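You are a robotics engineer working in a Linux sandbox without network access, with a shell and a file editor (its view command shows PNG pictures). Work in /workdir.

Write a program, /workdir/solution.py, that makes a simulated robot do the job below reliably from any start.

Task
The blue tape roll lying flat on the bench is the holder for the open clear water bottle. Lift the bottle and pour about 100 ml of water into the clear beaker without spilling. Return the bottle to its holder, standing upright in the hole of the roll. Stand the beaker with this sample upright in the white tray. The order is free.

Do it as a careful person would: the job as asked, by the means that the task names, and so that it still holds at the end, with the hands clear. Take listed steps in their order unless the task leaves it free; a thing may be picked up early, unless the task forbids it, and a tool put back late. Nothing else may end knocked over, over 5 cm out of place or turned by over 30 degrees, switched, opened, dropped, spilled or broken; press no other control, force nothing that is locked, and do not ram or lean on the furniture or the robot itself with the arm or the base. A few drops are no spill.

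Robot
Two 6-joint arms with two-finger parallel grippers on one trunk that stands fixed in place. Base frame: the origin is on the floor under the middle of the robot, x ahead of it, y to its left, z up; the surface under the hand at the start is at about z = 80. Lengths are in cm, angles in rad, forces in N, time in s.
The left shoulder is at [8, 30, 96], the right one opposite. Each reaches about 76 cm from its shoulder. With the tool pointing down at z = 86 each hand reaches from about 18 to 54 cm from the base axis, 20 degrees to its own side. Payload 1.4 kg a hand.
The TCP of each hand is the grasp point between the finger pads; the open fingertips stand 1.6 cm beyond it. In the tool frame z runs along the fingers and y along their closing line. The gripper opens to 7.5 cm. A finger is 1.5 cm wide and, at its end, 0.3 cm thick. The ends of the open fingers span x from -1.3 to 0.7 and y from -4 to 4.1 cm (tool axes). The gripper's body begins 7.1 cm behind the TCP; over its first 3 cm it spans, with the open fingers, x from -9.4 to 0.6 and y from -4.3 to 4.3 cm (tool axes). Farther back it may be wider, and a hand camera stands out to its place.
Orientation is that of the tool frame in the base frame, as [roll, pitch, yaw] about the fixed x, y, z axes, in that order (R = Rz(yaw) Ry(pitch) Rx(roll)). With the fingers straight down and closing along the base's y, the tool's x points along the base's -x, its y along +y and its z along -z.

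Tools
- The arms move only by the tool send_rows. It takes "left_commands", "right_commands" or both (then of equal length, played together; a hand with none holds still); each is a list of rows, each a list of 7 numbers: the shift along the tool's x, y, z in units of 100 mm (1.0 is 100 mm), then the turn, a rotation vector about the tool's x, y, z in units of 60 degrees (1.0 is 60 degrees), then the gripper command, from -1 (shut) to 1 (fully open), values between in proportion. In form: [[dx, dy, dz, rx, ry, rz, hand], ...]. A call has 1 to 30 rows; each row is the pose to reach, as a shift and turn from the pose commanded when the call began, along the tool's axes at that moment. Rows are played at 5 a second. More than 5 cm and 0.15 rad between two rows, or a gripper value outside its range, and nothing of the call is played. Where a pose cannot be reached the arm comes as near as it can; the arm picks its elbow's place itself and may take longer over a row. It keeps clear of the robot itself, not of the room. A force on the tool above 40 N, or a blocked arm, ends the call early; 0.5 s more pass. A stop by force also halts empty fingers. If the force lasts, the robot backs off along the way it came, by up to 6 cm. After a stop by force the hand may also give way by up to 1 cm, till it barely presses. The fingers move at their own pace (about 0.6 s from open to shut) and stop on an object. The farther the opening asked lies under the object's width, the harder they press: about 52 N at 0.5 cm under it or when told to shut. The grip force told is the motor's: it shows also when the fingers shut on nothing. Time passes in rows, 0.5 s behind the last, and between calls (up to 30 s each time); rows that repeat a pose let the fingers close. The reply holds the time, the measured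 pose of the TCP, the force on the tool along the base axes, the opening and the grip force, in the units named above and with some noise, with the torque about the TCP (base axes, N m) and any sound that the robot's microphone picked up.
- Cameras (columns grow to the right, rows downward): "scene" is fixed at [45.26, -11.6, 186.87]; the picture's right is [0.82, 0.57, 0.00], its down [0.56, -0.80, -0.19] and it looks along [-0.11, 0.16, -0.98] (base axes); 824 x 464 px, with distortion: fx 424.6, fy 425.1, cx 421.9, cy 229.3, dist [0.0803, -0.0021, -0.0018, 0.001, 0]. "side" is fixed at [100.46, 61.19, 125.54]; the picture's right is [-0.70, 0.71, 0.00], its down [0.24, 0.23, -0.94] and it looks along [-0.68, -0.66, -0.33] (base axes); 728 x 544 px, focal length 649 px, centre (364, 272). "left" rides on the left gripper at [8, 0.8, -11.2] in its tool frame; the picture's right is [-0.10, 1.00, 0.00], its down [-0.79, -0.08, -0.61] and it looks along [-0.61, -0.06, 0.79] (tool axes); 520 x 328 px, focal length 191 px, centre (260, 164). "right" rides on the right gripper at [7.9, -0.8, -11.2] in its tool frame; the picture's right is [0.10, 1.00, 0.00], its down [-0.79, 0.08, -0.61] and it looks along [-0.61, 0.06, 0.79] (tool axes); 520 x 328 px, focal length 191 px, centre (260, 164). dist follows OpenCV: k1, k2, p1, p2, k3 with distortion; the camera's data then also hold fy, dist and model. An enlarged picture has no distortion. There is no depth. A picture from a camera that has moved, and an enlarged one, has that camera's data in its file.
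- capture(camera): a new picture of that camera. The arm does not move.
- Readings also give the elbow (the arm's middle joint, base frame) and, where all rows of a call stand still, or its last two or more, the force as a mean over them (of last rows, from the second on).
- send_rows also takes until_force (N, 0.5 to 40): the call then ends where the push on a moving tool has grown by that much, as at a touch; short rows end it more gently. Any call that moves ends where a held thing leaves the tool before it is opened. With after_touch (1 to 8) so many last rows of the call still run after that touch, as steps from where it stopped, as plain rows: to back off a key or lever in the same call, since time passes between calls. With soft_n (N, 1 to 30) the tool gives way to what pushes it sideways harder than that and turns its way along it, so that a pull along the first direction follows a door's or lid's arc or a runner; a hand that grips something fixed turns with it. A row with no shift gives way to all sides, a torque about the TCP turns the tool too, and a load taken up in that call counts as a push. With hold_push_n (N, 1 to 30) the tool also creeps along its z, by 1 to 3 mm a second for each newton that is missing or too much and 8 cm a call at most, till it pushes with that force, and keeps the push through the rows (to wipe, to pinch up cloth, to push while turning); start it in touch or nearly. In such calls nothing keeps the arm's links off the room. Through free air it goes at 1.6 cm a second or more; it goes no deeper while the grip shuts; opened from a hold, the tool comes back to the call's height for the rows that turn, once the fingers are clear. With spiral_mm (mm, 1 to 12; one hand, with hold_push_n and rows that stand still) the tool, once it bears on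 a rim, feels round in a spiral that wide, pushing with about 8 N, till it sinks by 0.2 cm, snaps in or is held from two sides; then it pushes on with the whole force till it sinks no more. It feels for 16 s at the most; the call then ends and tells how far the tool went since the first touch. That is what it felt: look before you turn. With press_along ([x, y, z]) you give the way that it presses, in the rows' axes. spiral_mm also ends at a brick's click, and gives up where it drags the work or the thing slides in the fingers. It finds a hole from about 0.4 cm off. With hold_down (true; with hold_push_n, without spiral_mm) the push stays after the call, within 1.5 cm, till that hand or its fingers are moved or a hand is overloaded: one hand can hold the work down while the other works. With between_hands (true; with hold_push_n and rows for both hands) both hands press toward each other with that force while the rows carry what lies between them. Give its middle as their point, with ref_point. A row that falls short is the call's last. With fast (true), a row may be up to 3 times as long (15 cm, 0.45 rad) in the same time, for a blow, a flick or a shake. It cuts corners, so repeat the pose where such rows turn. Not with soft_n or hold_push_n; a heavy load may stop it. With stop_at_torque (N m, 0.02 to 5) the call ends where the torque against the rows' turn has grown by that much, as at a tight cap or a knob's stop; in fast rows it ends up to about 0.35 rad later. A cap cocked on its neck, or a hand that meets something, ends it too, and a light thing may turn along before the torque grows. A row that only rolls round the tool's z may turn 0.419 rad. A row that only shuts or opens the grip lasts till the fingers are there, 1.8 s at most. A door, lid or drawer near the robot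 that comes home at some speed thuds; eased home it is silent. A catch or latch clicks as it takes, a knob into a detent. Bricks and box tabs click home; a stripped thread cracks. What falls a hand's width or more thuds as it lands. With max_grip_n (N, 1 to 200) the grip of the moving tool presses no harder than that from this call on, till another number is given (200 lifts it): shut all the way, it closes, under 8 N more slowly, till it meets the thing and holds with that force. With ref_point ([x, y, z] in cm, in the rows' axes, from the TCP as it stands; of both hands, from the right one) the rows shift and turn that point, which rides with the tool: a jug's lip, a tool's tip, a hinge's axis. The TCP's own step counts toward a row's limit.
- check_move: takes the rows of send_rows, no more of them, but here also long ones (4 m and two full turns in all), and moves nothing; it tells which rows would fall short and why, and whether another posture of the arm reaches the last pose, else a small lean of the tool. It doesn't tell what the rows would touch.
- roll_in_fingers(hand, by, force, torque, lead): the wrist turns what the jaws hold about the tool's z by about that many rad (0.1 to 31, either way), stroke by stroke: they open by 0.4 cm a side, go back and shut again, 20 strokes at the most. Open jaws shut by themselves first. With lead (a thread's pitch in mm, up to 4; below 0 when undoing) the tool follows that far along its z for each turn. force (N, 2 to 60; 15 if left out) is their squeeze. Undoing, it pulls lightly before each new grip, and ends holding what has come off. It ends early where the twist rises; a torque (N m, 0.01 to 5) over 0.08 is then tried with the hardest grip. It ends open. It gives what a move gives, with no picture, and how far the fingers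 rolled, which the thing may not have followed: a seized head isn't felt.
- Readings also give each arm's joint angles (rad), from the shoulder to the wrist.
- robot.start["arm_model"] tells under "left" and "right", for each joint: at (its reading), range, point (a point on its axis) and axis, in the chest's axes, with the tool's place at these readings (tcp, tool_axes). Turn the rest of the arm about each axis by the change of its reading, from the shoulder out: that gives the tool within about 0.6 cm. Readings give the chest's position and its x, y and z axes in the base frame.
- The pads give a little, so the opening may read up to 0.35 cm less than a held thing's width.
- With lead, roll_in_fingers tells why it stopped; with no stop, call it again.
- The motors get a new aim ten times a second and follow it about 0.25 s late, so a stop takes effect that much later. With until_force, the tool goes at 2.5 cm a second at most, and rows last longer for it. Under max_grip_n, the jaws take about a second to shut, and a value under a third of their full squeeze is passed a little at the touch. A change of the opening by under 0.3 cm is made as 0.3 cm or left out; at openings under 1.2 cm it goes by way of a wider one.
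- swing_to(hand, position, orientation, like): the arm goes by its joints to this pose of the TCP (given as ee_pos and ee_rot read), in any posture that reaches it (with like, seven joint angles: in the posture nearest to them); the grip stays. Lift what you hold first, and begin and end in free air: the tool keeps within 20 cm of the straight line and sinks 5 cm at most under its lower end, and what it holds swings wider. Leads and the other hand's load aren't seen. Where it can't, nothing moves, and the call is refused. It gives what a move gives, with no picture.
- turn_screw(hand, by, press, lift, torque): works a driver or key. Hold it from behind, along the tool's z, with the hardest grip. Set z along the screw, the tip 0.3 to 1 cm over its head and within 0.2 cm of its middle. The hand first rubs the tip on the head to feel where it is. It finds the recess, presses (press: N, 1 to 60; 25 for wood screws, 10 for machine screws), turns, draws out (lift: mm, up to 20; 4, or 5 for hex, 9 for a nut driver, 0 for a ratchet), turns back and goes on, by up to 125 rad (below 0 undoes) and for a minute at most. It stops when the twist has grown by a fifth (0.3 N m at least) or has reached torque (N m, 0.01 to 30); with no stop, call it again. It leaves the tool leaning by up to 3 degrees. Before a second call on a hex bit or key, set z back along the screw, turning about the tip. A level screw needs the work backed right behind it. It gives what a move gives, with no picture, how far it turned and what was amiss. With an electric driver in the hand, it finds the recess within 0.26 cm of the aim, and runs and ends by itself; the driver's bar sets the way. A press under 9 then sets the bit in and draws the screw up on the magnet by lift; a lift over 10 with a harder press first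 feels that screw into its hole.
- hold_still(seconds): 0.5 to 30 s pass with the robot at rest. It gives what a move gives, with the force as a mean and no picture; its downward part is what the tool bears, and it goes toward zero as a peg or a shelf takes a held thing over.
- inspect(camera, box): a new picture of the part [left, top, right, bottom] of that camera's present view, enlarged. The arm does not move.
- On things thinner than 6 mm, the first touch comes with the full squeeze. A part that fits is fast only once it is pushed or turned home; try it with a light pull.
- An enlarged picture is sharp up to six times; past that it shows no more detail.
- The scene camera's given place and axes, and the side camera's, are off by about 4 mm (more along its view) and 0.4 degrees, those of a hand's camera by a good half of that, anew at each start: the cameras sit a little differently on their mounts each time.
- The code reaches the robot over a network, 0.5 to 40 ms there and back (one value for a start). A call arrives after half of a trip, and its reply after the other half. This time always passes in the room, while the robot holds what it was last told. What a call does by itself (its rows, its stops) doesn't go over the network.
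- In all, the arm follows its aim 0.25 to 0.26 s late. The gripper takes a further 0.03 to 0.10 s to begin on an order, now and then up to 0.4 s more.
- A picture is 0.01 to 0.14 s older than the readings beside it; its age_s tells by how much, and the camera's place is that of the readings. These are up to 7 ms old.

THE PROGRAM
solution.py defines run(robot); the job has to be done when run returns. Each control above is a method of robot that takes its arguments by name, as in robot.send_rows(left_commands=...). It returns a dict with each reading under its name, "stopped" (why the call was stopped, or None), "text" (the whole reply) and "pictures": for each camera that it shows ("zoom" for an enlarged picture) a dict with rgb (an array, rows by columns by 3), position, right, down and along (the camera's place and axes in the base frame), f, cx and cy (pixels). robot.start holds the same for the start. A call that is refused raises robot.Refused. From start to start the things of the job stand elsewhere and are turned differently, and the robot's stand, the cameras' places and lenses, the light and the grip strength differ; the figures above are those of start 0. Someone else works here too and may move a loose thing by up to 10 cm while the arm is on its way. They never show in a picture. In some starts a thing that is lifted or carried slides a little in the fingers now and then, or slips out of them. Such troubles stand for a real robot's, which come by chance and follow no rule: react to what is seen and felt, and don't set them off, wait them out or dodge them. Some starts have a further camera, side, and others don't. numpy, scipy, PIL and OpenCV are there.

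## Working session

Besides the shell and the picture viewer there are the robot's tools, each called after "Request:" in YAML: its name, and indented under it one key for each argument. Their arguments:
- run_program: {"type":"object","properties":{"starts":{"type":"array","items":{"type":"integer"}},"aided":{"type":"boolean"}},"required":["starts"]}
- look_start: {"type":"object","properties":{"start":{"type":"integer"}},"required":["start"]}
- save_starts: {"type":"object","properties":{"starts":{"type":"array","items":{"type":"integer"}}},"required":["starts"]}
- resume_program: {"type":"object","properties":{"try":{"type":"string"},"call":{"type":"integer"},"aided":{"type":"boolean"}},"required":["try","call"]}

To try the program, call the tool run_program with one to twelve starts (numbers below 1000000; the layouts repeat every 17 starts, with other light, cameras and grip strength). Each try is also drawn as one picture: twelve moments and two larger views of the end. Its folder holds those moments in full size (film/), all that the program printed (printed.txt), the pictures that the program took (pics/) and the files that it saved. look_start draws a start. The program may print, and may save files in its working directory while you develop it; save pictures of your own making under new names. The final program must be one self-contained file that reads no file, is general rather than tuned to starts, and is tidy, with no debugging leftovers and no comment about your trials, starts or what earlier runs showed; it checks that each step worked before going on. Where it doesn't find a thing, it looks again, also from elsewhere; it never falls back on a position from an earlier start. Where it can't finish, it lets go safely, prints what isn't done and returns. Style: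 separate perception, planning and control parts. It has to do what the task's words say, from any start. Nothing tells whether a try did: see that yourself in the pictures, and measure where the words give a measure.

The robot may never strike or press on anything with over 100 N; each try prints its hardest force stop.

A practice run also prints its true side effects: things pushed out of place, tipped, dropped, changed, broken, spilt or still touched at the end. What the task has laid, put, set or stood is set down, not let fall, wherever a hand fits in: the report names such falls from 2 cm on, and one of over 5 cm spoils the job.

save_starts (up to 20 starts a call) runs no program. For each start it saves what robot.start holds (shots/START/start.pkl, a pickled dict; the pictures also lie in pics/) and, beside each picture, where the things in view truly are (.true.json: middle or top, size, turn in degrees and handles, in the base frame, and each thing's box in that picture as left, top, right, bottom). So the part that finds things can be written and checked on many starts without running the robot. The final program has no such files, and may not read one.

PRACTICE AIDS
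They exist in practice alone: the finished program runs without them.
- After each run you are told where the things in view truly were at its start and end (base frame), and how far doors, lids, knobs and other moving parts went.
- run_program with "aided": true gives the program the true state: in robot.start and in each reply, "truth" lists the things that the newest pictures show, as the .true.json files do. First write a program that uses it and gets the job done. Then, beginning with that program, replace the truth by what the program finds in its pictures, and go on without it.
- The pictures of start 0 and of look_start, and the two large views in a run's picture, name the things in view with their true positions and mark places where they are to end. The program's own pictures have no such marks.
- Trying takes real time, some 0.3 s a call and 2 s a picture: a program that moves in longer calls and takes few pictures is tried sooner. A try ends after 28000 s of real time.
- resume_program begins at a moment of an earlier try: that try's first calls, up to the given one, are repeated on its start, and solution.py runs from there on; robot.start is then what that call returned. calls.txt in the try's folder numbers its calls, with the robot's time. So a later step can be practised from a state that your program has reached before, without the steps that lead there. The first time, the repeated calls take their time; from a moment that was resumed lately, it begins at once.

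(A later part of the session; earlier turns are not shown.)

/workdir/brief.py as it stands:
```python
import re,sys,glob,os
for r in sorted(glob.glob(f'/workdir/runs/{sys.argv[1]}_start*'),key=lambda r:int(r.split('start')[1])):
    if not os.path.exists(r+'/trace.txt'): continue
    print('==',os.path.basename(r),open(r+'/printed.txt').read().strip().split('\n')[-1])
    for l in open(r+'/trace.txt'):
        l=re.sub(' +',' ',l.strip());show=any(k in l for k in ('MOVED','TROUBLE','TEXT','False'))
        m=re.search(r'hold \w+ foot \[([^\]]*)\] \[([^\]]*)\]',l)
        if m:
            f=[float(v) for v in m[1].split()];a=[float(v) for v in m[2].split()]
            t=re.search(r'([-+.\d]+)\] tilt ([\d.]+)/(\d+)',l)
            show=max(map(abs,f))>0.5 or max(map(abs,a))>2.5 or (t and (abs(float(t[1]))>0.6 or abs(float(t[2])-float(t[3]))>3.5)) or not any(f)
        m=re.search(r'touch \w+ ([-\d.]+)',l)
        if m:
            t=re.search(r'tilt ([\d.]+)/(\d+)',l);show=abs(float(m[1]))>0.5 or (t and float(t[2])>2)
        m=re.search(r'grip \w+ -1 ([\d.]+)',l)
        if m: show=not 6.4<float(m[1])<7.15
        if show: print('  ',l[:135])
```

Request:
run_program:
  starts: [23,24,25,26,27,28,29,30,31,32,33,35]
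  aided: true

```text
start 23: the program ran to its end; ended at 194 s after 152 calls; force stops 0; side effects: none; picture: runs/018_start23/film.png
truly, at the start (base frame, cm): rinse water bottle middle [48.0, -19.0, 88.4], turned 90.0 degrees; lab beaker middle [41.7, 3.0, 84.7], turned 161.0 degrees; masking tape middle [48.5, -19.0, 81.2], turned 90.0 degrees; weighing tray top [43.7, 30.5, 80.4], turned 97.0 degrees; weighing tray middle [43.7, 30.5, 81.7], turned 97.0 degrees; lid middle [45.0, -32.0, 80.8], turned 90.0 degrees; reset button middle [60.5, 20.5, 86.0], slid to -0.0 (shut 0.0, open 0.4); mode dial middle [63.0, 28.0, 86.4], turned to 0.0 degrees (shut 0.0, open 120.0); rework tray middle [62.0, -30.0, 81.1], turned 90.0 degrees; tester power switch middle [63.0, 34.8, 86.4], turned to 60.0 degrees (shut 0.0, open 60.0); empty-socket board middle [62.0, -24.0, 81.0], turned 90.0 degrees; empty-socket board middle [62.0, -36.0, 81.0], turned 88.0 degrees; start button middle [60.5, 14.7, 86.0], slid to -0.0 (shut 0.0, open 0.4); print button middle [65.8, 45.7, 89.0], slid to -0.0 (shut 0.0, open 0.4); emergency stop button middle [67.0, 15.5, 87.8], slid to 0.0 (shut 0.0, open 0.8); plug-in relay middle [63.5, -9.5, 81.0], turned 90.0 degrees
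truly, at the end (base frame, cm): rinse water bottle middle [48.3, -18.9, 88.4], turned 90.0 degrees; lab beaker middle [44.2, 30.6, 85.1], turned -160.0 degrees; masking tape middle [48.3, -19.0, 81.2], turned 90.0 degrees; weighing tray top [43.7, 30.5, 80.4], turned 97.0 degrees; weighing tray middle [43.7, 30.5, 81.7], turned 97.0 degrees; lid middle [45.0, -32.0, 80.8], turned 90.0 degrees; tester power switch middle [63.0, 34.8, 86.4], turned to 60.0 degrees (shut 0.0, open 60.0); mode dial middle [63.0, 28.0, 86.4], turned to 0.0 degrees (shut 0.0, open 120.0); empty-socket board middle [62.0, -36.0, 81.0], turned 88.0 degrees; reset button middle [60.5, 20.5, 86.0], slid to -0.0 (shut 0.0, open 0.4); print button middle [65.8, 45.7, 89.0], slid to -0.0 (shut 0.0, open 0.4); rework tray middle [62.0, -30.0, 81.1], turned 90.0 degrees; printer switch middle [66.6, 51.5, 89.5], turned to 60.0 degrees (shut 0.0, open 60.0); empty-socket board middle [62.0, -24.0, 81.0], turned 90.0 degrees; start button middle [60.5, 14.7, 86.0], slid to -0.0 (shut 0.0, open 0.4)
truly, parts that move: reset button slides from 0 (shut) to 4 (open) mm: -0 at the start, -0 to -0 on the way, -0 at the end; mode dial turns from 0 (shut) to 120 (open) degrees: 0 at the start, 0 to 0 on the way, 0 at the end; tester power switch turns from 0 (shut) to 60 (open) degrees: 60 at the start, 60 to 60 on the way, 60 at the end; start button slides from 0 (shut) to 4 (open) mm: -0 at the start, -0 to -0 on the way, -0 at the end; print button slides from 0 (shut) to 4 (open) mm: -0 at the start, -0 to -0 on the way, -0 at the end; emergency stop button slides from 0 (shut) to 8 (open) mm: 0 at the start, 0 to 0 on the way, 0 at the end; printer switch turns from 0 (shut) to 60 (open) degrees: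 60 at the start, 60 to 60 on the way, 60 at the end; bench scale tare button slides from 0 (shut) to 2 (open) mm: -0 at the start, -0 to -0 on the way, -0 at the end
Done, with 100 ml in the beaker.

start 24: the program ran to its end; ended at 183 s after 143 calls; force stops 0; side effects: none; picture: runs/018_start24/film.png
truly, at the start (base frame, cm): rinse water bottle middle [58.0, -19.0, 88.4], turned 90.0 degrees; lab beaker middle [45.8, 3.5, 84.7], turned 59.0 degrees; masking tape middle [58.5, -19.0, 81.2], turned 90.0 degrees; weighing tray top [52.5, 26.7, 80.4], turned 153.0 degrees; weighing tray middle [52.5, 26.7, 81.7], turned 153.0 degrees; lid middle [55.0, -32.0, 80.8], turned 90.0 degrees; reset button middle [70.5, 20.5, 86.0], slid to -0.0 (shut 0.0, open 0.4); rework tray middle [72.0, -30.0, 81.1], turned 90.0 degrees; mode dial middle [73.0, 28.0, 86.4], turned to 0.0 degrees (shut 0.0, open 120.0); empty-socket board middle [72.0, -24.0, 81.0], turned 90.0 degrees; tester power switch middle [73.0, 34.8, 86.4], turned to 60.0 degrees (shut 0.0, open 60.0); empty-socket board middle [72.0, -36.0, 81.0], turned 88.0 degrees; start button middle [70.5, 14.7, 86.0], slid to -0.0 (shut 0.0, open 0.4); print button middle [75.8, 45.7, 89.0], slid to -0.0 (shut 0.0, open 0.4); emergency stop button middle [77.0, 15.5, 87.8], slid to 0.0 (shut 0.0, open 0.8); plug-in relay middle [73.5, -9.5, 81.0], turned 90.0 degrees
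truly, at the end (base frame, cm): rinse water bottle middle [58.7, -19.1, 88.4], turned 90.0 degrees; lab beaker middle [52.4, 26.5, 85.1], turned 122.0 degrees; masking tape middle [58.5, -19.0, 81.2], turned 90.0 degrees; weighing tray top [52.5, 26.7, 80.4], turned 153.0 degrees; weighing tray middle [52.5, 26.7, 81.7], turned 153.0 degrees; lid middle [55.0, -32.0, 80.8], turned 90.0 degrees
truly, parts that move: reset button slides from 0 (shut) to 4 (open) mm: -0 at the start, -0 to -0 on the way, -0 at the end; mode dial turns from 0 (shut) to 120 (open) degrees: 0 at the start, 0 to 0 on the way, 0 at the end; tester power switch turns from 0 (shut) to 60 (open) degrees: 60 at the start, 60 to 60 on the way, 60 at the end; start button slides from 0 (shut) to 4 (open) mm: -0 at the start, -0 to -0 on the way, -0 at the end; print button slides from 0 (shut) to 4 (open) mm: -0 at the start, -0 to -0 on the way, -0 at the end; emergency stop button slides from 0 (shut) to 8 (open) mm: 0 at the start, 0 to 0 on the way, 0 at the end; printer switch turns from 0 (shut) to 60 (open) degrees: 60 at the start, 60 to 60 on the way, 60 at the end
Done, with 104 ml in the beaker.

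start 25: the program ran to its end; ended at 172 s after 148 calls; force stops 0; side effects: none; picture: runs/018_start25/film.png
truly, at the start (base frame, cm): rinse water bottle middle [43.0, -14.0, 88.4], turned 90.0 degrees; lab beaker middle [41.3, 8.0, 84.7], turned -144.0 degrees; masking tape middle [43.5, -14.0, 81.2], turned 90.0 degrees; weighing tray top [43.9, 21.1, 80.4], turned 0.0 degrees; lid middle [40.0, -27.0, 80.8], turned 90.0 degrees; weighing tray middle [43.9, 21.1, 81.7], turned 0.0 degrees; reset button middle [55.5, 25.5, 86.0], slid to -0.0 (shut 0.0, open 0.4); mode dial middle [58.0, 33.0, 86.4], turned to 0.0 degrees (shut 0.0, open 120.0); empty-socket board middle [57.0, -31.0, 81.0], turned 88.0 degrees; start button middle [55.5, 19.7, 86.0], slid to -0.0 (shut 0.0, open 0.4); rework tray middle [57.0, -25.0, 81.1], turned 90.0 degrees; tester power switch middle [58.0, 39.8, 86.4], turned to 60.0 degrees (shut 0.0, open 60.0); empty-socket board middle [57.0, -19.0, 81.0], turned 90.0 degrees; emergency stop button middle [62.0, 20.5, 87.8], slid to 0.0 (shut 0.0, open 0.8); print button middle [60.8, 50.7, 89.0], slid to -0.0 (shut 0.0, open 0.4); pass tray middle [57.0, -54.0, 81.1], turned 90.0 degrees
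truly, at the end (base frame, cm): rinse water bottle middle [43.3, -14.5, 88.4], turned 92.0 degrees; lab beaker middle [44.5, 21.0, 85.1], turned -139.0 degrees; masking tape middle [43.3, -14.2, 81.2], turned 90.0 degrees; weighing tray top [43.9, 21.1, 80.4], turned 0.0 degrees; lid middle [40.0, -27.0, 80.8], turned 90.0 degrees; weighing tray middle [43.9, 21.1, 81.7], turned 0.0 degrees; tester power switch middle [58.0, 39.8, 86.4], turned to 60.0 degrees (shut 0.0, open 60.0); mode dial middle [58.0, 33.0, 86.4], turned to 0.0 degrees (shut 0.0, open 120.0); reset button middle [55.5, 25.5, 86.0], slid to -0.0 (shut 0.0, open 0.4); empty-socket board middle [57.0, -31.0, 81.0], turned 88.0 degrees; print button middle [60.8, 50.7, 89.0], slid to -0.0 (shut 0.0, open 0.4); start button middle [55.5, 19.7, 86.0], slid to -0.0 (shut 0.0, open 0.4); pass tray middle [57.0, -54.0, 81.1], turned 90.0 degrees; rework tray middle [57.0, -25.0, 81.1], turned 90.0 degrees; printer switch middle [61.6, 56.5, 89.5], turned to 60.0 degrees (shut 0.0, open 60.0); empty-socket board middle [57.0, -19.0, 81.0], turned 90.0 degrees
truly, parts that move: reset button slides from 0 (shut) to 4 (open) mm: -0 at the start, -0 to -0 on the way, -0 at the end; mode dial turns from 0 (shut) to 120 (open) degrees: 0 at the start, 0 to 0 on the way, 0 at the end; start button slides from 0 (shut) to 4 (open) mm: -0 at the start, -0 to -0 on the way, -0 at the end; tester power switch turns from 0 (shut) to 60 (open) degrees: 60 at the start, 60 to 60 on the way, 60 at the end; emergency stop button slides from 0 (shut) to 8 (open) mm: 0 at the start, 0 to 0 on the way, 0 at the end; print button slides from 0 (shut) to 4 (open) mm: -0 at the start, -0 to -0 on the way, -0 at the end;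 printer switch turns from 0 (shut) to 60 (open) degrees: 60 at the start, 60 to 60 on the way, 60 at the end; outer clamp bar turns from 0 (shut) to 88 (open) degrees: 0 at the start, 0 to 0 on the way, 0 at the end
Done, with 94 ml in the beaker.

start 26: the program ran to its end; ended at 163 s after 132 calls; force stops 0; side effects: none; picture: runs/018_start26/film.png
truly, at the start (base frame, cm): rinse water bottle middle [48.0, -19.0, 88.4], turned 90.0 degrees; lab beaker middle [48.3, 4.1, 84.7], turned 81.0 degrees; masking tape middle [48.5, -19.0, 81.2], turned 90.0 degrees; weighing tray top [42.7, 26.9, 80.4], turned -116.0 degrees; weighing tray middle [42.7, 26.9, 81.7], turned -116.0 degrees; lid middle [45.0, -32.0, 80.8], turned 90.0 degrees; reset button middle [60.5, 20.5, 86.0], slid to -0.0 (shut 0.0, open 0.4); mode dial middle [63.0, 28.0, 86.4], turned to 0.0 degrees (shut 0.0, open 120.0); rework tray middle [62.0, -30.0, 81.1], turned 90.0 degrees; tester power switch middle [63.0, 34.8, 86.4], turned to 60.0 degrees (shut 0.0, open 60.0); empty-socket board middle [62.0, -24.0, 81.0], turned 90.0 degrees; empty-socket board middle [62.0, -36.0, 81.0], turned 88.0 degrees; start button middle [60.5, 14.7, 86.0], slid to -0.0 (shut 0.0, open 0.4); print button middle [65.8, 45.7, 89.0], slid to -0.0 (shut 0.0, open 0.4); emergency stop button middle [67.0, 15.5, 87.8], slid to 0.0 (shut 0.0, open 0.8); plug-in relay middle [63.5, -9.5, 81.0], turned 90.0 degrees
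truly, at the end (base frame, cm): rinse water bottle middle [48.4, -19.1, 88.4], turned 90.0 degrees; lab beaker middle [43.5, 26.7, 85.1], turned 126.0 degrees; masking tape middle [48.2, -19.1, 81.2], turned 90.0 degrees; weighing tray top [42.7, 26.9, 80.4], turned -116.0 degrees; lid middle [45.0, -32.0, 80.8], turned 90.0 degrees; weighing tray middle [42.7, 26.9, 81.7], turned -116.0 degrees; tester power switch middle [63.0, 34.8, 86.4], turned to 60.0 degrees (shut 0.0, open 60.0); empty-socket board middle [62.0, -36.0, 81.0], turned 88.0 degrees; mode dial middle [63.0, 28.0, 86.4], turned to 0.0 degrees (shut 0.0, open 120.0); print button middle [65.8, 45.7, 89.0], slid to -0.0 (shut 0.0, open 0.4); reset button middle [60.5, 20.5, 86.0], slid to -0.0 (shut 0.0, open 0.4); rework tray middle [62.0, -30.0, 81.1], turned 90.0 degrees; printer switch middle [66.6, 51.5, 89.5], turned to 60.0 degrees (shut 0.0, open 60.0); empty-socket board middle [62.0, -24.0, 81.0], turned 90.0 degrees
truly, parts that move: reset button slides from 0 (shut) to 4 (open) mm: -0 at the start, -0 to -0 on the way, -0 at the end; mode dial turns from 0 (shut) to 120 (open) degrees: 0 at the start, 0 to 0 on the way, 0 at the end; tester power switch turns from 0 (shut) to 60 (open) degrees: 60 at the start, 60 to 60 on the way, 60 at the end; start button slides from 0 (shut) to 4 (open) mm: -0 at the start, -0 to -0 on the way, -0 at the end; print button slides from 0 (shut) to 4 (open) mm: -0 at the start, -0 to -0 on the way, -0 at the end; emergency stop button slides from 0 (shut) to 8 (open) mm: 0 at the start, 0 to 0 on the way, 0 at the end; printer switch turns from 0 (shut) to 60 (open) degrees: 60 at the start, 60 to 60 on the way, 60 at the end; outer clamp bar turns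 from 0 (shut) to 88 (open) degrees: 0 at the start, 0 to 0 on the way, 0 at the end
Done, with 104 ml in the beaker.

start 27: the program ran to its end; ended at 170 s after 143 calls; force stops 0; side effects: none; picture: runs/018_start27/film.png
truly, at the start (base frame, cm): rinse water bottle middle [58.0, -19.0, 88.4], turned 90.0 degrees; lab beaker middle [49.6, 4.6, 84.7], turned 120.0 degrees; masking tape middle [58.5, -19.0, 81.2], turned 90.0 degrees; weighing tray top [57.0, 20.0, 80.4], turned -117.0 degrees; lid middle [55.0, -32.0, 80.8], turned 90.0 degrees; weighing tray middle [57.0, 20.0, 81.7], turned -117.0 degrees; reset button middle [70.5, 20.5, 86.0], slid to -0.0 (shut 0.0, open 0.4); rework tray middle [72.0, -30.0, 81.1], turned 90.0 degrees; mode dial middle [73.0, 28.0, 86.4], turned to 0.0 degrees (shut 0.0, open 120.0); empty-socket board middle [72.0, -24.0, 81.0], turned 90.0 degrees; tester power switch middle [73.0, 34.8, 86.4], turned to 60.0 degrees (shut 0.0, open 60.0); empty-socket board middle [72.0, -36.0, 81.0], turned 88.0 degrees; start button middle [70.5, 14.7, 86.0], slid to -0.0 (shut 0.0, open 0.4); print button middle [75.8, 45.7, 89.0], slid to -0.0 (shut 0.0, open 0.4); emergency stop button middle [77.0, 15.5, 87.8], slid to 0.0 (shut 0.0, open 0.8); plug-in relay middle [73.5, -9.5, 81.0], turned 90.0 degrees
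truly, at the end (base frame, cm): rinse water bottle middle [58.5, -19.1, 88.4], turned 90.0 degrees; lab beaker middle [57.5, 19.9, 85.1], turned 142.0 degrees; masking tape middle [58.5, -19.0, 81.2], turned 90.0 degrees; weighing tray top [57.0, 20.0, 80.4], turned -117.0 degrees; lid middle [55.0, -32.0, 80.8], turned 90.0 degrees; weighing tray middle [57.0, 20.0, 81.7], turned -117.0 degrees
truly, parts that move: reset button slides from 0 (shut) to 4 (open) mm: -0 at the start, -0 to -0 on the way, -0 at the end; mode dial turns from 0 (shut) to 120 (open) degrees: 0 at the start, 0 to 0 on the way, 0 at the end; tester power switch turns from 0 (shut) to 60 (open) degrees: 60 at the start, 60 to 60 on the way, 60 at the end; start button slides from 0 (shut) to 4 (open) mm: -0 at the start, -0 to -0 on the way, -0 at the end; print button slides from 0 (shut) to 4 (open) mm: -0 at the start, -0 to -0 on the way, -0 at the end; emergency stop button slides from 0 (shut) to 8 (open) mm: 0 at the start, 0 to 0 on the way, 0 at the end; printer switch turns from 0 (shut) to 60 (open) degrees: 60 at the start, 60 to 60 on the way, 60 at the end
Done, with 97 ml in the beaker.

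start 28: the program ran to its end; ended at 163 s after 134 calls; force stops 0; side effects: none; picture: runs/018_start28/film.png
truly, at the start (base frame, cm): rinse water bottle middle [53.0, -14.0, 88.4], turned 90.0 degrees; lab beaker middle [42.1, 10.1, 84.7], turned 17.0 degrees; masking tape middle [53.5, -14.0, 81.2], turned 90.0 degrees; weighing tray top [42.9, 24.4, 80.4], turned 179.0 degrees; weighing tray middle [42.9, 24.4, 81.7], turned 179.0 degrees; lid middle [50.0, -27.0, 80.8], turned 90.0 degrees; reset button middle [65.5, 25.5, 86.0], slid to -0.0 (shut 0.0, open 0.4); start button middle [65.5, 19.7, 86.0], slid to -0.0 (shut 0.0, open 0.4); empty-socket board middle [67.0, -31.0, 81.0], turned 88.0 degrees; mode dial middle [68.0, 33.0, 86.4], turned to 0.0 degrees (shut 0.0, open 120.0); rework tray middle [67.0, -25.0, 81.1], turned 90.0 degrees; tester power switch middle [68.0, 39.8, 86.4], turned to 60.0 degrees (shut 0.0, open 60.0); empty-socket board middle [67.0, -19.0, 81.0], turned 90.0 degrees; emergency stop button middle [72.0, 20.5, 87.8], slid to 0.0 (shut 0.0, open 0.8); pass tray middle [67.0, -54.0, 81.1], turned 90.0 degrees; print button middle [70.8, 50.7, 89.0], slid to -0.0 (shut 0.0, open 0.4)
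truly, at the end (base frame, cm): rinse water bottle middle [53.4, -13.9, 88.4], turned 90.0 degrees; lab beaker middle [43.0, 24.6, 85.1], turned 34.0 degrees; masking tape middle [53.4, -14.1, 81.2], turned 90.0 degrees; weighing tray top [42.9, 24.4, 80.4], turned 179.0 degrees; weighing tray middle [42.9, 24.4, 81.7], turned 179.0 degrees; lid middle [50.0, -27.0, 80.8], turned 90.0 degrees; tester power switch middle [68.0, 39.8, 86.4], turned to 60.0 degrees (shut 0.0, open 60.0); reset button middle [65.5, 25.5, 86.0], slid to -0.0 (shut 0.0, open 0.4); mode dial middle [68.0, 33.0, 86.4], turned to 0.0 degrees (shut 0.0, open 120.0)
truly, parts that move: reset button slides from 0 (shut) to 4 (open) mm: -0 at the start, -0 to -0 on the way, -0 at the end; start button slides from 0 (shut) to 4 (open) mm: -0 at the start, -0 to -0 on the way, -0 at the end; mode dial turns from 0 (shut) to 120 (open) degrees: 0 at the start, 0 to 0 on the way, 0 at the end; tester power switch turns from 0 (shut) to 60 (open) degrees: 60 at the start, 60 to 60 on the way, 60 at the end; emergency stop button slides from 0 (shut) to 8 (open) mm: 0 at the start, 0 to 0 on the way, 0 at the end; print button slides from 0 (shut) to 4 (open) mm: -0 at the start, -0 to -0 on the way, -0 at the end; printer switch turns from 0 (shut) to 60 (open) degrees: 60 at the start, 60 to 60 on the way, 60 at the end; acrylic lid turns from 0 (shut) to 80 (open) degrees: -0 at the start, -0 to -0 on the way, -0 at the end
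Done, with 100 ml in the beaker.

start 29: the program ran to its end; ended at 284 s after 299 calls; force stops 0; side effects: beaker tipped; spilled 37 ml or g; something was spilt; picture: runs/018_start29/film.png
truly, at the start (base frame, cm): rinse water bottle middle [48.0, -19.0, 88.4], turned 90.0 degrees; lab beaker middle [52.6, 6.7, 84.7], turned 20.0 degrees; masking tape middle [48.5, -19.0, 81.2], turned 90.0 degrees; weighing tray top [35.9, 19.8, 80.4], turned 11.0 degrees; lid middle [45.0, -32.0, 80.8], turned 90.0 degrees; weighing tray middle [35.9, 19.8, 81.7], turned 11.0 degrees; reset button middle [60.5, 20.5, 86.0], slid to -0.0 (shut 0.0, open 0.4); mode dial middle [63.0, 28.0, 86.4], turned to 0.0 degrees (shut 0.0, open 120.0); tester power switch middle [63.0, 34.8, 86.4], turned to 60.0 degrees (shut 0.0, open 60.0); rework tray middle [62.0, -30.0, 81.1], turned 90.0 degrees; empty-socket board middle [62.0, -24.0, 81.0], turned 90.0 degrees; empty-socket board middle [62.0, -36.0, 81.0], turned 88.0 degrees; start button middle [60.5, 14.7, 86.0], slid to -0.0 (shut 0.0, open 0.4); print button middle [65.8, 45.7, 89.0], slid to -0.0 (shut 0.0, open 0.4); emergency stop button middle [67.0, 15.5, 87.8], slid to 0.0 (shut 0.0, open 0.8); plug-in relay middle [63.5, -9.5, 81.0], turned 90.0 degrees
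truly, at the end (base frame, cm): rinse water bottle middle [48.3, -19.0, 88.4], turned 90.0 degrees; lab beaker middle [35.2, 20.5, 85.0], turned -21.0 degrees; masking tape middle [48.3, -18.9, 81.2], turned 90.0 degrees; weighing tray top [35.9, 20.6, 80.4], turned 12.0 degrees; lid middle [45.0, -32.0, 80.8], turned 90.0 degrees; weighing tray middle [35.9, 20.6, 81.7], turned 12.0 degrees; tester power switch middle [63.0, 34.8, 86.4], turned to 60.0 degrees (shut 0.0, open 60.0); mode dial middle [63.0, 28.0, 86.4], turned to 0.0 degrees (shut 0.0, open 120.0); print button middle [65.8, 45.7, 89.0], slid to -0.0 (shut 0.0, open 0.4); empty-socket board middle [62.0, -36.0, 81.0], turned 88.0 degrees; reset button middle [60.5, 20.5, 86.0], slid to -0.0 (shut 0.0, open 0.4); rework tray middle [62.0, -30.0, 81.1], turned 90.0 degrees; printer switch middle [66.6, 51.5, 89.5], turned to 60.0 degrees (shut 0.0, open 60.0); empty-socket board middle [62.0, -24.0, 81.0], turned 90.0 degrees; start button middle [60.5, 14.7, 86.0], slid to -0.0 (shut 0.0, open 0.4)
truly, parts that move: reset button slides from 0 (shut) to 4 (open) mm: -0 at the start, -0 to -0 on the way, -0 at the end; mode dial turns from 0 (shut) to 120 (open) degrees: 0 at the start, 0 to 0 on the way, 0 at the end; tester power switch turns from 0 (shut) to 60 (open) degrees: 60 at the start, 60 to 60 on the way, 60 at the end; start button slides from 0 (shut) to 4 (open) mm: -0 at the start, -0 to -0 on the way, -0 at the end; print button slides from 0 (shut) to 4 (open) mm: -0 at the start, -0 to -0 on the way, -0 at the end; emergency stop button slides from 0 (shut) to 8 (open) mm: 0 at the start, 0 to 0 on the way, 0 at the end; printer switch turns from 0 (shut) to 60 (open) degrees: 60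 at the start, 60 to 60 on the way, 60 at the end; outer clamp bar turns from 0 (shut) to 88 (open) degrees: 0 at the start, 0 to 0 on the way, 0 at the end
Trouble: the beaker has been moved
Trouble: the left arm was stopped: stopped in row 16 (left hand): the held thing left the tool; the commanded pose is now the measured one
Trouble: the right hand cannot reach a place on its way
Trouble: the beaker is not to be seen
Trouble: the right hand cannot reach a place on its way
Trouble: the beaker is not to be seen
Trouble: the right hand cannot reach a place on its way
Trouble: the beaker is not to be seen
Trouble: the right hand cannot reach a place on its way
Trouble: the beaker is not to be seen
Trouble: the right hand cannot reach a place on its way
Trouble: the beaker is not to be seen
Trouble: the right hand cannot reach a place on its way
Trouble: the beaker is not to be seen
Trouble: the right hand cannot reach a place on its way
Trouble: the beaker is not to be seen
Trouble: the right hand cannot reach a place on its way
Trouble: the beaker is not to be seen
Trouble: the right hand cannot reach a place on its way
Not done: the beaker is not in the tray.

start 30: the program ran to its end; ended at 168 s after 134 calls; force stops 0; side effects: none; picture: runs/018_start30/film.png
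truly, at the start (base frame, cm): rinse water bottle middle [48.0, -24.0, 88.4], turned 90.0 degrees; lab beaker middle [41.5, -8.2, 84.7], turned -46.0 degrees; masking tape middle [48.5, -24.0, 81.2], turned 90.0 degrees; weighing tray top [39.0, 19.1, 80.4], turned 73.0 degrees; weighing tray middle [39.0, 19.1, 81.7], turned 73.0 degrees; lid middle [45.0, -37.0, 80.8], turned 90.0 degrees; tester power switch middle [63.0, 29.8, 86.4], turned to 60.0 degrees (shut 0.0, open 60.0); mode dial middle [63.0, 23.0, 86.4], turned to 0.0 degrees (shut 0.0, open 120.0); reset button middle [60.5, 15.5, 86.0], slid to -0.0 (shut 0.0, open 0.4); print button middle [65.8, 40.7, 89.0], slid to -0.0 (shut 0.0, open 0.4); start button middle [60.5, 9.7, 86.0], slid to -0.0 (shut 0.0, open 0.4); printer switch middle [66.6, 46.5, 89.5], turned to 60.0 degrees (shut 0.0, open 60.0); empty-socket board middle [62.0, -29.0, 81.0], turned 90.0 degrees; rework tray middle [62.0, -35.0, 81.1], turned 90.0 degrees; emergency stop button middle [67.0, 10.5, 87.8], slid to 0.0 (shut 0.0, open 0.8); empty-socket board middle [62.0, -41.0, 81.0], turned 88.0 degrees
truly, at the end (base frame, cm): rinse water bottle middle [48.5, -24.0, 88.4], turned 86.0 degrees; lab beaker middle [39.5, 18.8, 85.1], turned -24.0 degrees; masking tape middle [48.4, -24.0, 81.2], turned 90.0 degrees; weighing tray top [39.0, 19.1, 80.4], turned 73.0 degrees; lid middle [45.0, -37.0, 80.8], turned 90.0 degrees; weighing tray middle [39.0, 19.1, 81.7], turned 73.0 degrees; empty-socket board middle [62.0, -41.0, 81.0], turned 88.0 degrees; rework tray middle [62.0, -35.0, 81.1], turned 90.0 degrees; tester power switch middle [63.0, 29.8, 86.4], turned to 60.0 degrees (shut 0.0, open 60.0); print button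 middle [65.8, 40.7, 89.0], slid to -0.0 (shut 0.0, open 0.4); empty-socket board middle [62.0, -29.0, 81.0], turned 90.0 degrees; bench scale tare button middle [57.4, 62.5, 81.9], slid to -0.0 (shut 0.0, open 0.2); printer switch middle [66.6, 46.5, 89.5], turned to 60.0 degrees (shut 0.0, open 60.0); mode dial middle [63.0, 23.0, 86.4], turned to 0.0 degrees (shut 0.0, open 120.0)
truly, parts that move: tester power switch turns from 0 (shut) to 60 (open) degrees: 60 at the start, 60 to 60 on the way, 60 at the end; mode dial turns from 0 (shut) to 120 (open) degrees: 0 at the start, 0 to 0 on the way, 0 at the end; reset button slides from 0 (shut) to 4 (open) mm: -0 at the start, -0 to -0 on the way, -0 at the end; print button slides from 0 (shut) to 4 (open) mm: -0 at the start, -0 to -0 on the way, -0 at the end; start button slides from 0 (shut) to 4 (open) mm: -0 at the start, -0 to -0 on the way, -0 at the end; printer switch turns from 0 (shut) to 60 (open) degrees: 60 at the start, 60 to 60 on the way, 60 at the end; emergency stop button slides from 0 (shut) to 8 (open) mm: 0 at the start, 0 to 0 on the way, 0 at the end; bench scale tare button slides from 0 (shut) to 2 (open) mm: -0 at the start, -0 to -0 on the way, -0 at the end
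Done, with 99 ml in the beaker.

start 31: the program ran to its end; ended at 168 s after 141 calls; force stops 0; side effects: none; picture: runs/018_start31/film.png
truly, at the start (base frame, cm): rinse water bottle middle [48.0, -14.0, 88.4], turned 90.0 degrees; lab beaker middle [46.3, 4.4, 84.7], turned 138.0 degrees; masking tape middle [48.5, -14.0, 81.2], turned 90.0 degrees; weighing tray top [40.7, 22.3, 80.4], turned 0.0 degrees; lid middle [45.0, -27.0, 80.8], turned 90.0 degrees; weighing tray middle [40.7, 22.3, 81.7], turned 0.0 degrees; reset button middle [60.5, 25.5, 86.0], slid to -0.0 (shut 0.0, open 0.4); start button middle [60.5, 19.7, 86.0], slid to -0.0 (shut 0.0, open 0.4); mode dial middle [63.0, 33.0, 86.4], turned to 0.0 degrees (shut 0.0, open 120.0); empty-socket board middle [62.0, -31.0, 81.0], turned 88.0 degrees; rework tray middle [62.0, -25.0, 81.1], turned 90.0 degrees; tester power switch middle [63.0, 39.8, 86.4], turned to 60.0 degrees (shut 0.0, open 60.0); empty-socket board middle [62.0, -19.0, 81.0], turned 90.0 degrees; emergency stop button middle [67.0, 20.5, 87.8], slid to 0.0 (shut 0.0, open 0.8); print button middle [65.8, 50.7, 89.0], slid to -0.0 (shut 0.0, open 0.4); pass tray middle [62.0, -54.0, 81.1], turned 90.0 degrees
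truly, at the end (base frame, cm): rinse water bottle middle [48.5, -14.0, 88.4], turned 90.0 degrees; lab beaker middle [41.5, 22.0, 85.1], turned 147.0 degrees; masking tape middle [48.5, -14.0, 81.2], turned 90.0 degrees; weighing tray top [40.7, 22.3, 80.4], turned 0.0 degrees; lid middle [45.0, -27.0, 80.8], turned 90.0 degrees; weighing tray middle [40.7, 22.3, 81.7], turned 0.0 degrees; tester power switch middle [63.0, 39.8, 86.4], turned to 60.0 degrees (shut 0.0, open 60.0); reset button middle [60.5, 25.5, 86.0], slid to -0.0 (shut 0.0, open 0.4); mode dial middle [63.0, 33.0, 86.4], turned to 0.0 degrees (shut 0.0, open 120.0); empty-socket board middle [62.0, -31.0, 81.0], turned 88.0 degrees; print button middle [65.8, 50.7, 89.0], slid to -0.0 (shut 0.0, open 0.4); start button middle [60.5, 19.7, 86.0], slid to -0.0 (shut 0.0, open 0.4); pass tray middle [62.0, -54.0, 81.1], turned 90.0 degrees; rework tray middle [62.0, -25.0, 81.1], turned 90.0 degrees; printer switch middle [66.6, 56.5, 89.5], turned to 60.0 degrees (shut 0.0, open 60.0)
truly, parts that move: reset button slides from 0 (shut) to 4 (open) mm: -0 at the start, -0 to -0 on the way, -0 at the end; start button slides from 0 (shut) to 4 (open) mm: -0 at the start, -0 to -0 on the way, -0 at the end; mode dial turns from 0 (shut) to 120 (open) degrees: 0 at the start, 0 to 0 on the way, 0 at the end; tester power switch turns from 0 (shut) to 60 (open) degrees: 60 at the start, 60 to 60 on the way, 60 at the end; emergency stop button slides from 0 (shut) to 8 (open) mm: 0 at the start, 0 to 0 on the way, 0 at the end; print button slides from 0 (shut) to 4 (open) mm: -0 at the start, -0 to -0 on the way, -0 at the end; printer switch turns from 0 (shut) to 60 (open) degrees: 60 at the start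, 60 to 60 on the way, 60 at the end; outer clamp bar turns from 0 (shut) to 88 (open) degrees: 0 at the start, 0 to 0 on the way, 0 at the end
Done, with 100 ml in the beaker.

start 32: the program ran to its end; ended at 175 s after 138 calls; force stops 0; side effects: none; picture: runs/018_start32/film.png
truly, at the start (base frame, cm): rinse water bottle middle [58.0, -19.0, 88.4], turned 90.0 degrees; lab beaker middle [45.6, -1.7, 84.7], turned 138.0 degrees; masking tape middle [58.5, -19.0, 81.2], turned 90.0 degrees; weighing tray top [57.1, 15.5, 80.4], turned 72.0 degrees; lid middle [55.0, -32.0, 80.8], turned 90.0 degrees; weighing tray middle [57.1, 15.5, 81.7], turned 72.0 degrees; reset button middle [70.5, 20.5, 86.0], slid to -0.0 (shut 0.0, open 0.4); rework tray middle [72.0, -30.0, 81.1], turned 90.0 degrees; empty-socket board middle [72.0, -24.0, 81.0], turned 90.0 degrees; mode dial middle [73.0, 28.0, 86.4], turned to 0.0 degrees (shut 0.0, open 120.0); empty-socket board middle [72.0, -36.0, 81.0], turned 88.0 degrees; tester power switch middle [73.0, 34.8, 86.4], turned to 60.0 degrees (shut 0.0, open 60.0); start button middle [70.5, 14.7, 86.0], slid to -0.0 (shut 0.0, open 0.4); print button middle [75.8, 45.7, 89.0], slid to -0.0 (shut 0.0, open 0.4); plug-in relay middle [73.5, -9.5, 81.0], turned 90.0 degrees; emergency stop button middle [77.0, 15.5, 87.8], slid to 0.0 (shut 0.0, open 0.8)
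truly, at the end (base frame, cm): rinse water bottle middle [58.8, -19.1, 88.4], turned 88.0 degrees; lab beaker middle [57.3, 15.4, 85.1], turned 158.0 degrees; masking tape middle [58.5, -19.0, 81.2], turned 90.0 degrees; weighing tray top [57.1, 15.5, 80.4], turned 72.0 degrees; lid middle [55.0, -32.0, 80.8], turned 90.0 degrees; weighing tray middle [57.1, 15.5, 81.7], turned 72.0 degrees
truly, parts that move: reset button slides from 0 (shut) to 4 (open) mm: -0 at the start, -0 to -0 on the way, -0 at the end; mode dial turns from 0 (shut) to 120 (open) degrees: 0 at the start, 0 to 0 on the way, 0 at the end; tester power switch turns from 0 (shut) to 60 (open) degrees: 60 at the start, 60 to 60 on the way, 60 at the end; start button slides from 0 (shut) to 4 (open) mm: -0 at the start, -0 to -0 on the way, -0 at the end; print button slides from 0 (shut) to 4 (open) mm: -0 at the start, -0 to -0 on the way, -0 at the end; emergency stop button slides from 0 (shut) to 8 (open) mm: 0 at the start, 0 to 0 on the way, 0 at the end; printer switch turns from 0 (shut) to 60 (open) degrees: 60 at the start, 60 to 60 on the way, 60 at the end; acrylic lid turns from 0 (shut) to 80 (open) degrees: -0 at the start, -0 to -0 on the way, -0 at the end
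Done, with 102 ml in the beaker.

start 33: the program ran to its end; ended at 216 s after 180 calls; force stops 0; side effects: none; picture: runs/018_start33/film.png
truly, at the start (base frame, cm): rinse water bottle middle [48.0, -24.0, 88.4], turned 90.0 degrees; lab beaker middle [42.5, -2.9, 84.7], turned -114.0 degrees; masking tape middle [48.5, -24.0, 81.2], turned 90.0 degrees; weighing tray top [46.9, 26.1, 80.4], turned -31.0 degrees; weighing tray middle [46.9, 26.1, 81.7], turned -31.0 degrees; lid middle [45.0, -37.0, 80.8], turned 90.0 degrees; tester power switch middle [63.0, 29.8, 86.4], turned to 60.0 degrees (shut 0.0, open 60.0); mode dial middle [63.0, 23.0, 86.4], turned to 0.0 degrees (shut 0.0, open 120.0); reset button middle [60.5, 15.5, 86.0], slid to -0.0 (shut 0.0, open 0.4); print button middle [65.8, 40.7, 89.0], slid to -0.0 (shut 0.0, open 0.4); start button middle [60.5, 9.7, 86.0], slid to -0.0 (shut 0.0, open 0.4); printer switch middle [66.6, 46.5, 89.5], turned to 60.0 degrees (shut 0.0, open 60.0); empty-socket board middle [62.0, -29.0, 81.0], turned 90.0 degrees; rework tray middle [62.0, -35.0, 81.1], turned 90.0 degrees; emergency stop button middle [67.0, 10.5, 87.8], slid to 0.0 (shut 0.0, open 0.8); empty-socket board middle [62.0, -41.0, 81.0], turned 88.0 degrees
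truly, at the end (base frame, cm): rinse water bottle middle [48.5, -23.9, 88.4], turned 86.0 degrees; lab beaker middle [47.1, 25.9, 85.1], turned -55.0 degrees; masking tape middle [48.4, -24.0, 81.2], turned 90.0 degrees; weighing tray top [46.9, 26.1, 80.4], turned -31.0 degrees; lid middle [45.0, -37.0, 80.8], turned 90.0 degrees; weighing tray middle [46.9, 26.1, 81.7], turned -31.0 degrees; bench scale tare button middle [57.4, 62.5, 81.9], slid to -0.0 (shut 0.0, open 0.2)
truly, parts that move: tester power switch turns from 0 (shut) to 60 (open) degrees: 60 at the start, 60 to 60 on the way, 60 at the end; mode dial turns from 0 (shut) to 120 (open) degrees: 0 at the start, 0 to 0 on the way, 0 at the end; reset button slides from 0 (shut) to 4 (open) mm: -0 at the start, -0 to -0 on the way, -0 at the end; print button slides from 0 (shut) to 4 (open) mm: -0 at the start, -0 to -0 on the way, -0 at the end; start button slides from 0 (shut) to 4 (open) mm: -0 at the start, -0 to -0 on the way, -0 at the end; printer switch turns from 0 (shut) to 60 (open) degrees: 60 at the start, 60 to 60 on the way, 60 at the end; emergency stop button slides from 0 (shut) to 8 (open) mm: 0 at the start, 0 to 0 on the way, 0 at the end; bench scale tare button slides from 0 (shut) to 2 (open) mm: -0 at the start, -0 to -0 on the way, -0 at the end
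Trouble: the beaker slid in the fingers
Done, with 93 ml in the beaker.

start 35: the program ran to its end; ended at 186 s after 153 calls; force stops 0; side effects: none; picture: runs/018_start35/film.png
truly, at the start (base frame, cm): rinse water bottle middle [58.0, -19.0, 88.4], turned 90.0 degrees; lab beaker middle [44.9, 0.1, 84.7], turned 67.0 degrees; masking tape middle [58.5, -19.0, 81.2], turned 90.0 degrees; weighing tray top [52.4, 28.9, 80.4], turned 69.0 degrees; weighing tray middle [52.4, 28.9, 81.7], turned 69.0 degrees; lid middle [55.0, -32.0, 80.8], turned 90.0 degrees; reset button middle [70.5, 20.5, 86.0], slid to -0.0 (shut 0.0, open 0.4); mode dial middle [73.0, 28.0, 86.4], turned to 0.0 degrees (shut 0.0, open 120.0); rework tray middle [72.0, -30.0, 81.1], turned 90.0 degrees; tester power switch middle [73.0, 34.8, 86.4], turned to 60.0 degrees (shut 0.0, open 60.0); empty-socket board middle [72.0, -24.0, 81.0], turned 90.0 degrees; empty-socket board middle [72.0, -36.0, 81.0], turned 88.0 degrees; start button middle [70.5, 14.7, 86.0], slid to -0.0 (shut 0.0, open 0.4); print button middle [75.8, 45.7, 89.0], slid to -0.0 (shut 0.0, open 0.4); emergency stop button middle [77.0, 15.5, 87.8], slid to 0.0 (shut 0.0, open 0.8); plug-in relay middle [73.5, -9.5, 81.0], turned 90.0 degrees
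truly, at the end (base frame, cm): rinse water bottle middle [58.5, -19.1, 88.4], turned 88.0 degrees; lab beaker middle [52.6, 29.0, 85.1], turned 132.0 degrees; masking tape middle [58.5, -19.0, 81.2], turned 90.0 degrees; weighing tray top [52.4, 28.9, 80.4], turned 69.0 degrees; weighing tray middle [52.4, 28.9, 81.7], turned 69.0 degrees; lid middle [55.0, -32.0, 80.8], turned 90.0 degrees
truly, parts that move: reset button slides from 0 (shut) to 4 (open) mm: -0 at the start, -0 to -0 on the way, -0 at the end; mode dial turns from 0 (shut) to 120 (open) degrees: 0 at the start, 0 to 0 on the way, 0 at the end; tester power switch turns from 0 (shut) to 60 (open) degrees: 60 at the start, 60 to 60 on the way, 60 at the end; start button slides from 0 (shut) to 4 (open) mm: -0 at the start, -0 to -0 on the way, -0 at the end; print button slides from 0 (shut) to 4 (open) mm: -0 at the start, -0 to -0 on the way, -0 at the end; emergency stop button slides from 0 (shut) to 8 (open) mm: 0 at the start, 0 to 0 on the way, 0 at the end; printer switch turns from 0 (shut) to 60 (open) degrees: 60 at the start, 60 to 60 on the way, 60 at the end; outer clamp bar turns from 0 (shut) to 88 (open) degrees: 0 at the start, 0 to 0 on the way, 0 at the end
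Done, with 100 ml in the beaker.
```

```bash
cd /workdir && python3 brief.py 018 | grep -v "cannot reach\|not to be seen"; grep -n "STOP" runs/018_start29/trace.txt | cut -c1-60;  grep "hold beaker\|yaw left" runs/018_start29/trace.txt | cut -c1-140
```

```text
== 018_start23 Done, with 100 ml in the beaker.
   [129] hold beaker foot [-0.69 -0.16 -0.06] [-0.47 3.58 -0.11] W 2.08 open 6.88 vs[-0.81 +0.21 +0.15] tilt 3.1/0
== 018_start24 Done, with 104 ml in the beaker.
== 018_start25 Done, with 94 ml in the beaker.
== 018_start26 Done, with 104 ml in the beaker.
== 018_start27 Done, with 97 ml in the beaker.
== 018_start28 Done, with 100 ml in the beaker.
== 018_start29 Not done: the beaker is not in the tray.
   [14] TROUBLE the beaker has been moved
   [142] TROUBLE the left arm was stopped: stopped in row 16 (left hand): the held thing left the tool; the commanded pose is now the meas
== 018_start30 Done, with 99 ml in the beaker.
== 018_start31 Done, with 100 ml in the beaker.
   [80] hold bottle foot [-0. -0. -0.] [-0.02 -0.01 -0. ] W 1.05 open 6.65 vs[-0.02 -0.38 -0.13] tilt 0.2/1
   [120] hold beaker foot [-0.13 0.01 0.02] [0.22 1.26 0.03] W 1.65 open 6.83 vs[+0.02 -0.24 +0.13] tilt 3.7/0
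== 018_start32 Done, with 102 ml in the beaker.
== 018_start33 Done, with 93 ml in the beaker.
   [112] hold beaker foot [-0.43 0.21 -2.25] [-0.06 1.52 -0.03] W 2.01 open 6.88 vs[-0.03 -1.02 +0.07] tilt 0.7/1
   [115] TROUBLE the beaker slid in the fingers
   [171] touch left 0.01 vs[-0.19 -0.67 -0.14] tilt 0.5/3
== 018_start35 Done, with 100 ml in the beaker.
   [134] hold beaker foot [ 0.04 -0.05 -0.06] [-0.31 -2.58 -0.11] W 1.86 open 6.81 vs[+0.73 -0.32 -0.08] tilt 2.9/4
78:[142] STOP stopped in row 16 (left hand): the held thing 
[109] yaw left -31.52 off 0.0
[137] hold beaker foot [ 0.47  0.15 -0.05] [ 0.82 -0.28  0.19] W 2.08 open 6.99 vs[+0.86 -0.19 +0.12] tilt 1.2/0
[139] hold beaker foot [-0.1   0.   -0.05] [ 0.15  2.28 -0.02] W 1.96 open 6.99 vs[+0.87 -0.26 +0.08] tilt 2.0/0
[141] hold beaker foot [ 0.02 -0.03  0.  ] [-0.39 -0.56 -0.06] W 1.94 open 6.99 vs[+0.89 -0.24 +0.06] tilt 1.5/0
[141] yaw left -38.78 off -20.0
```

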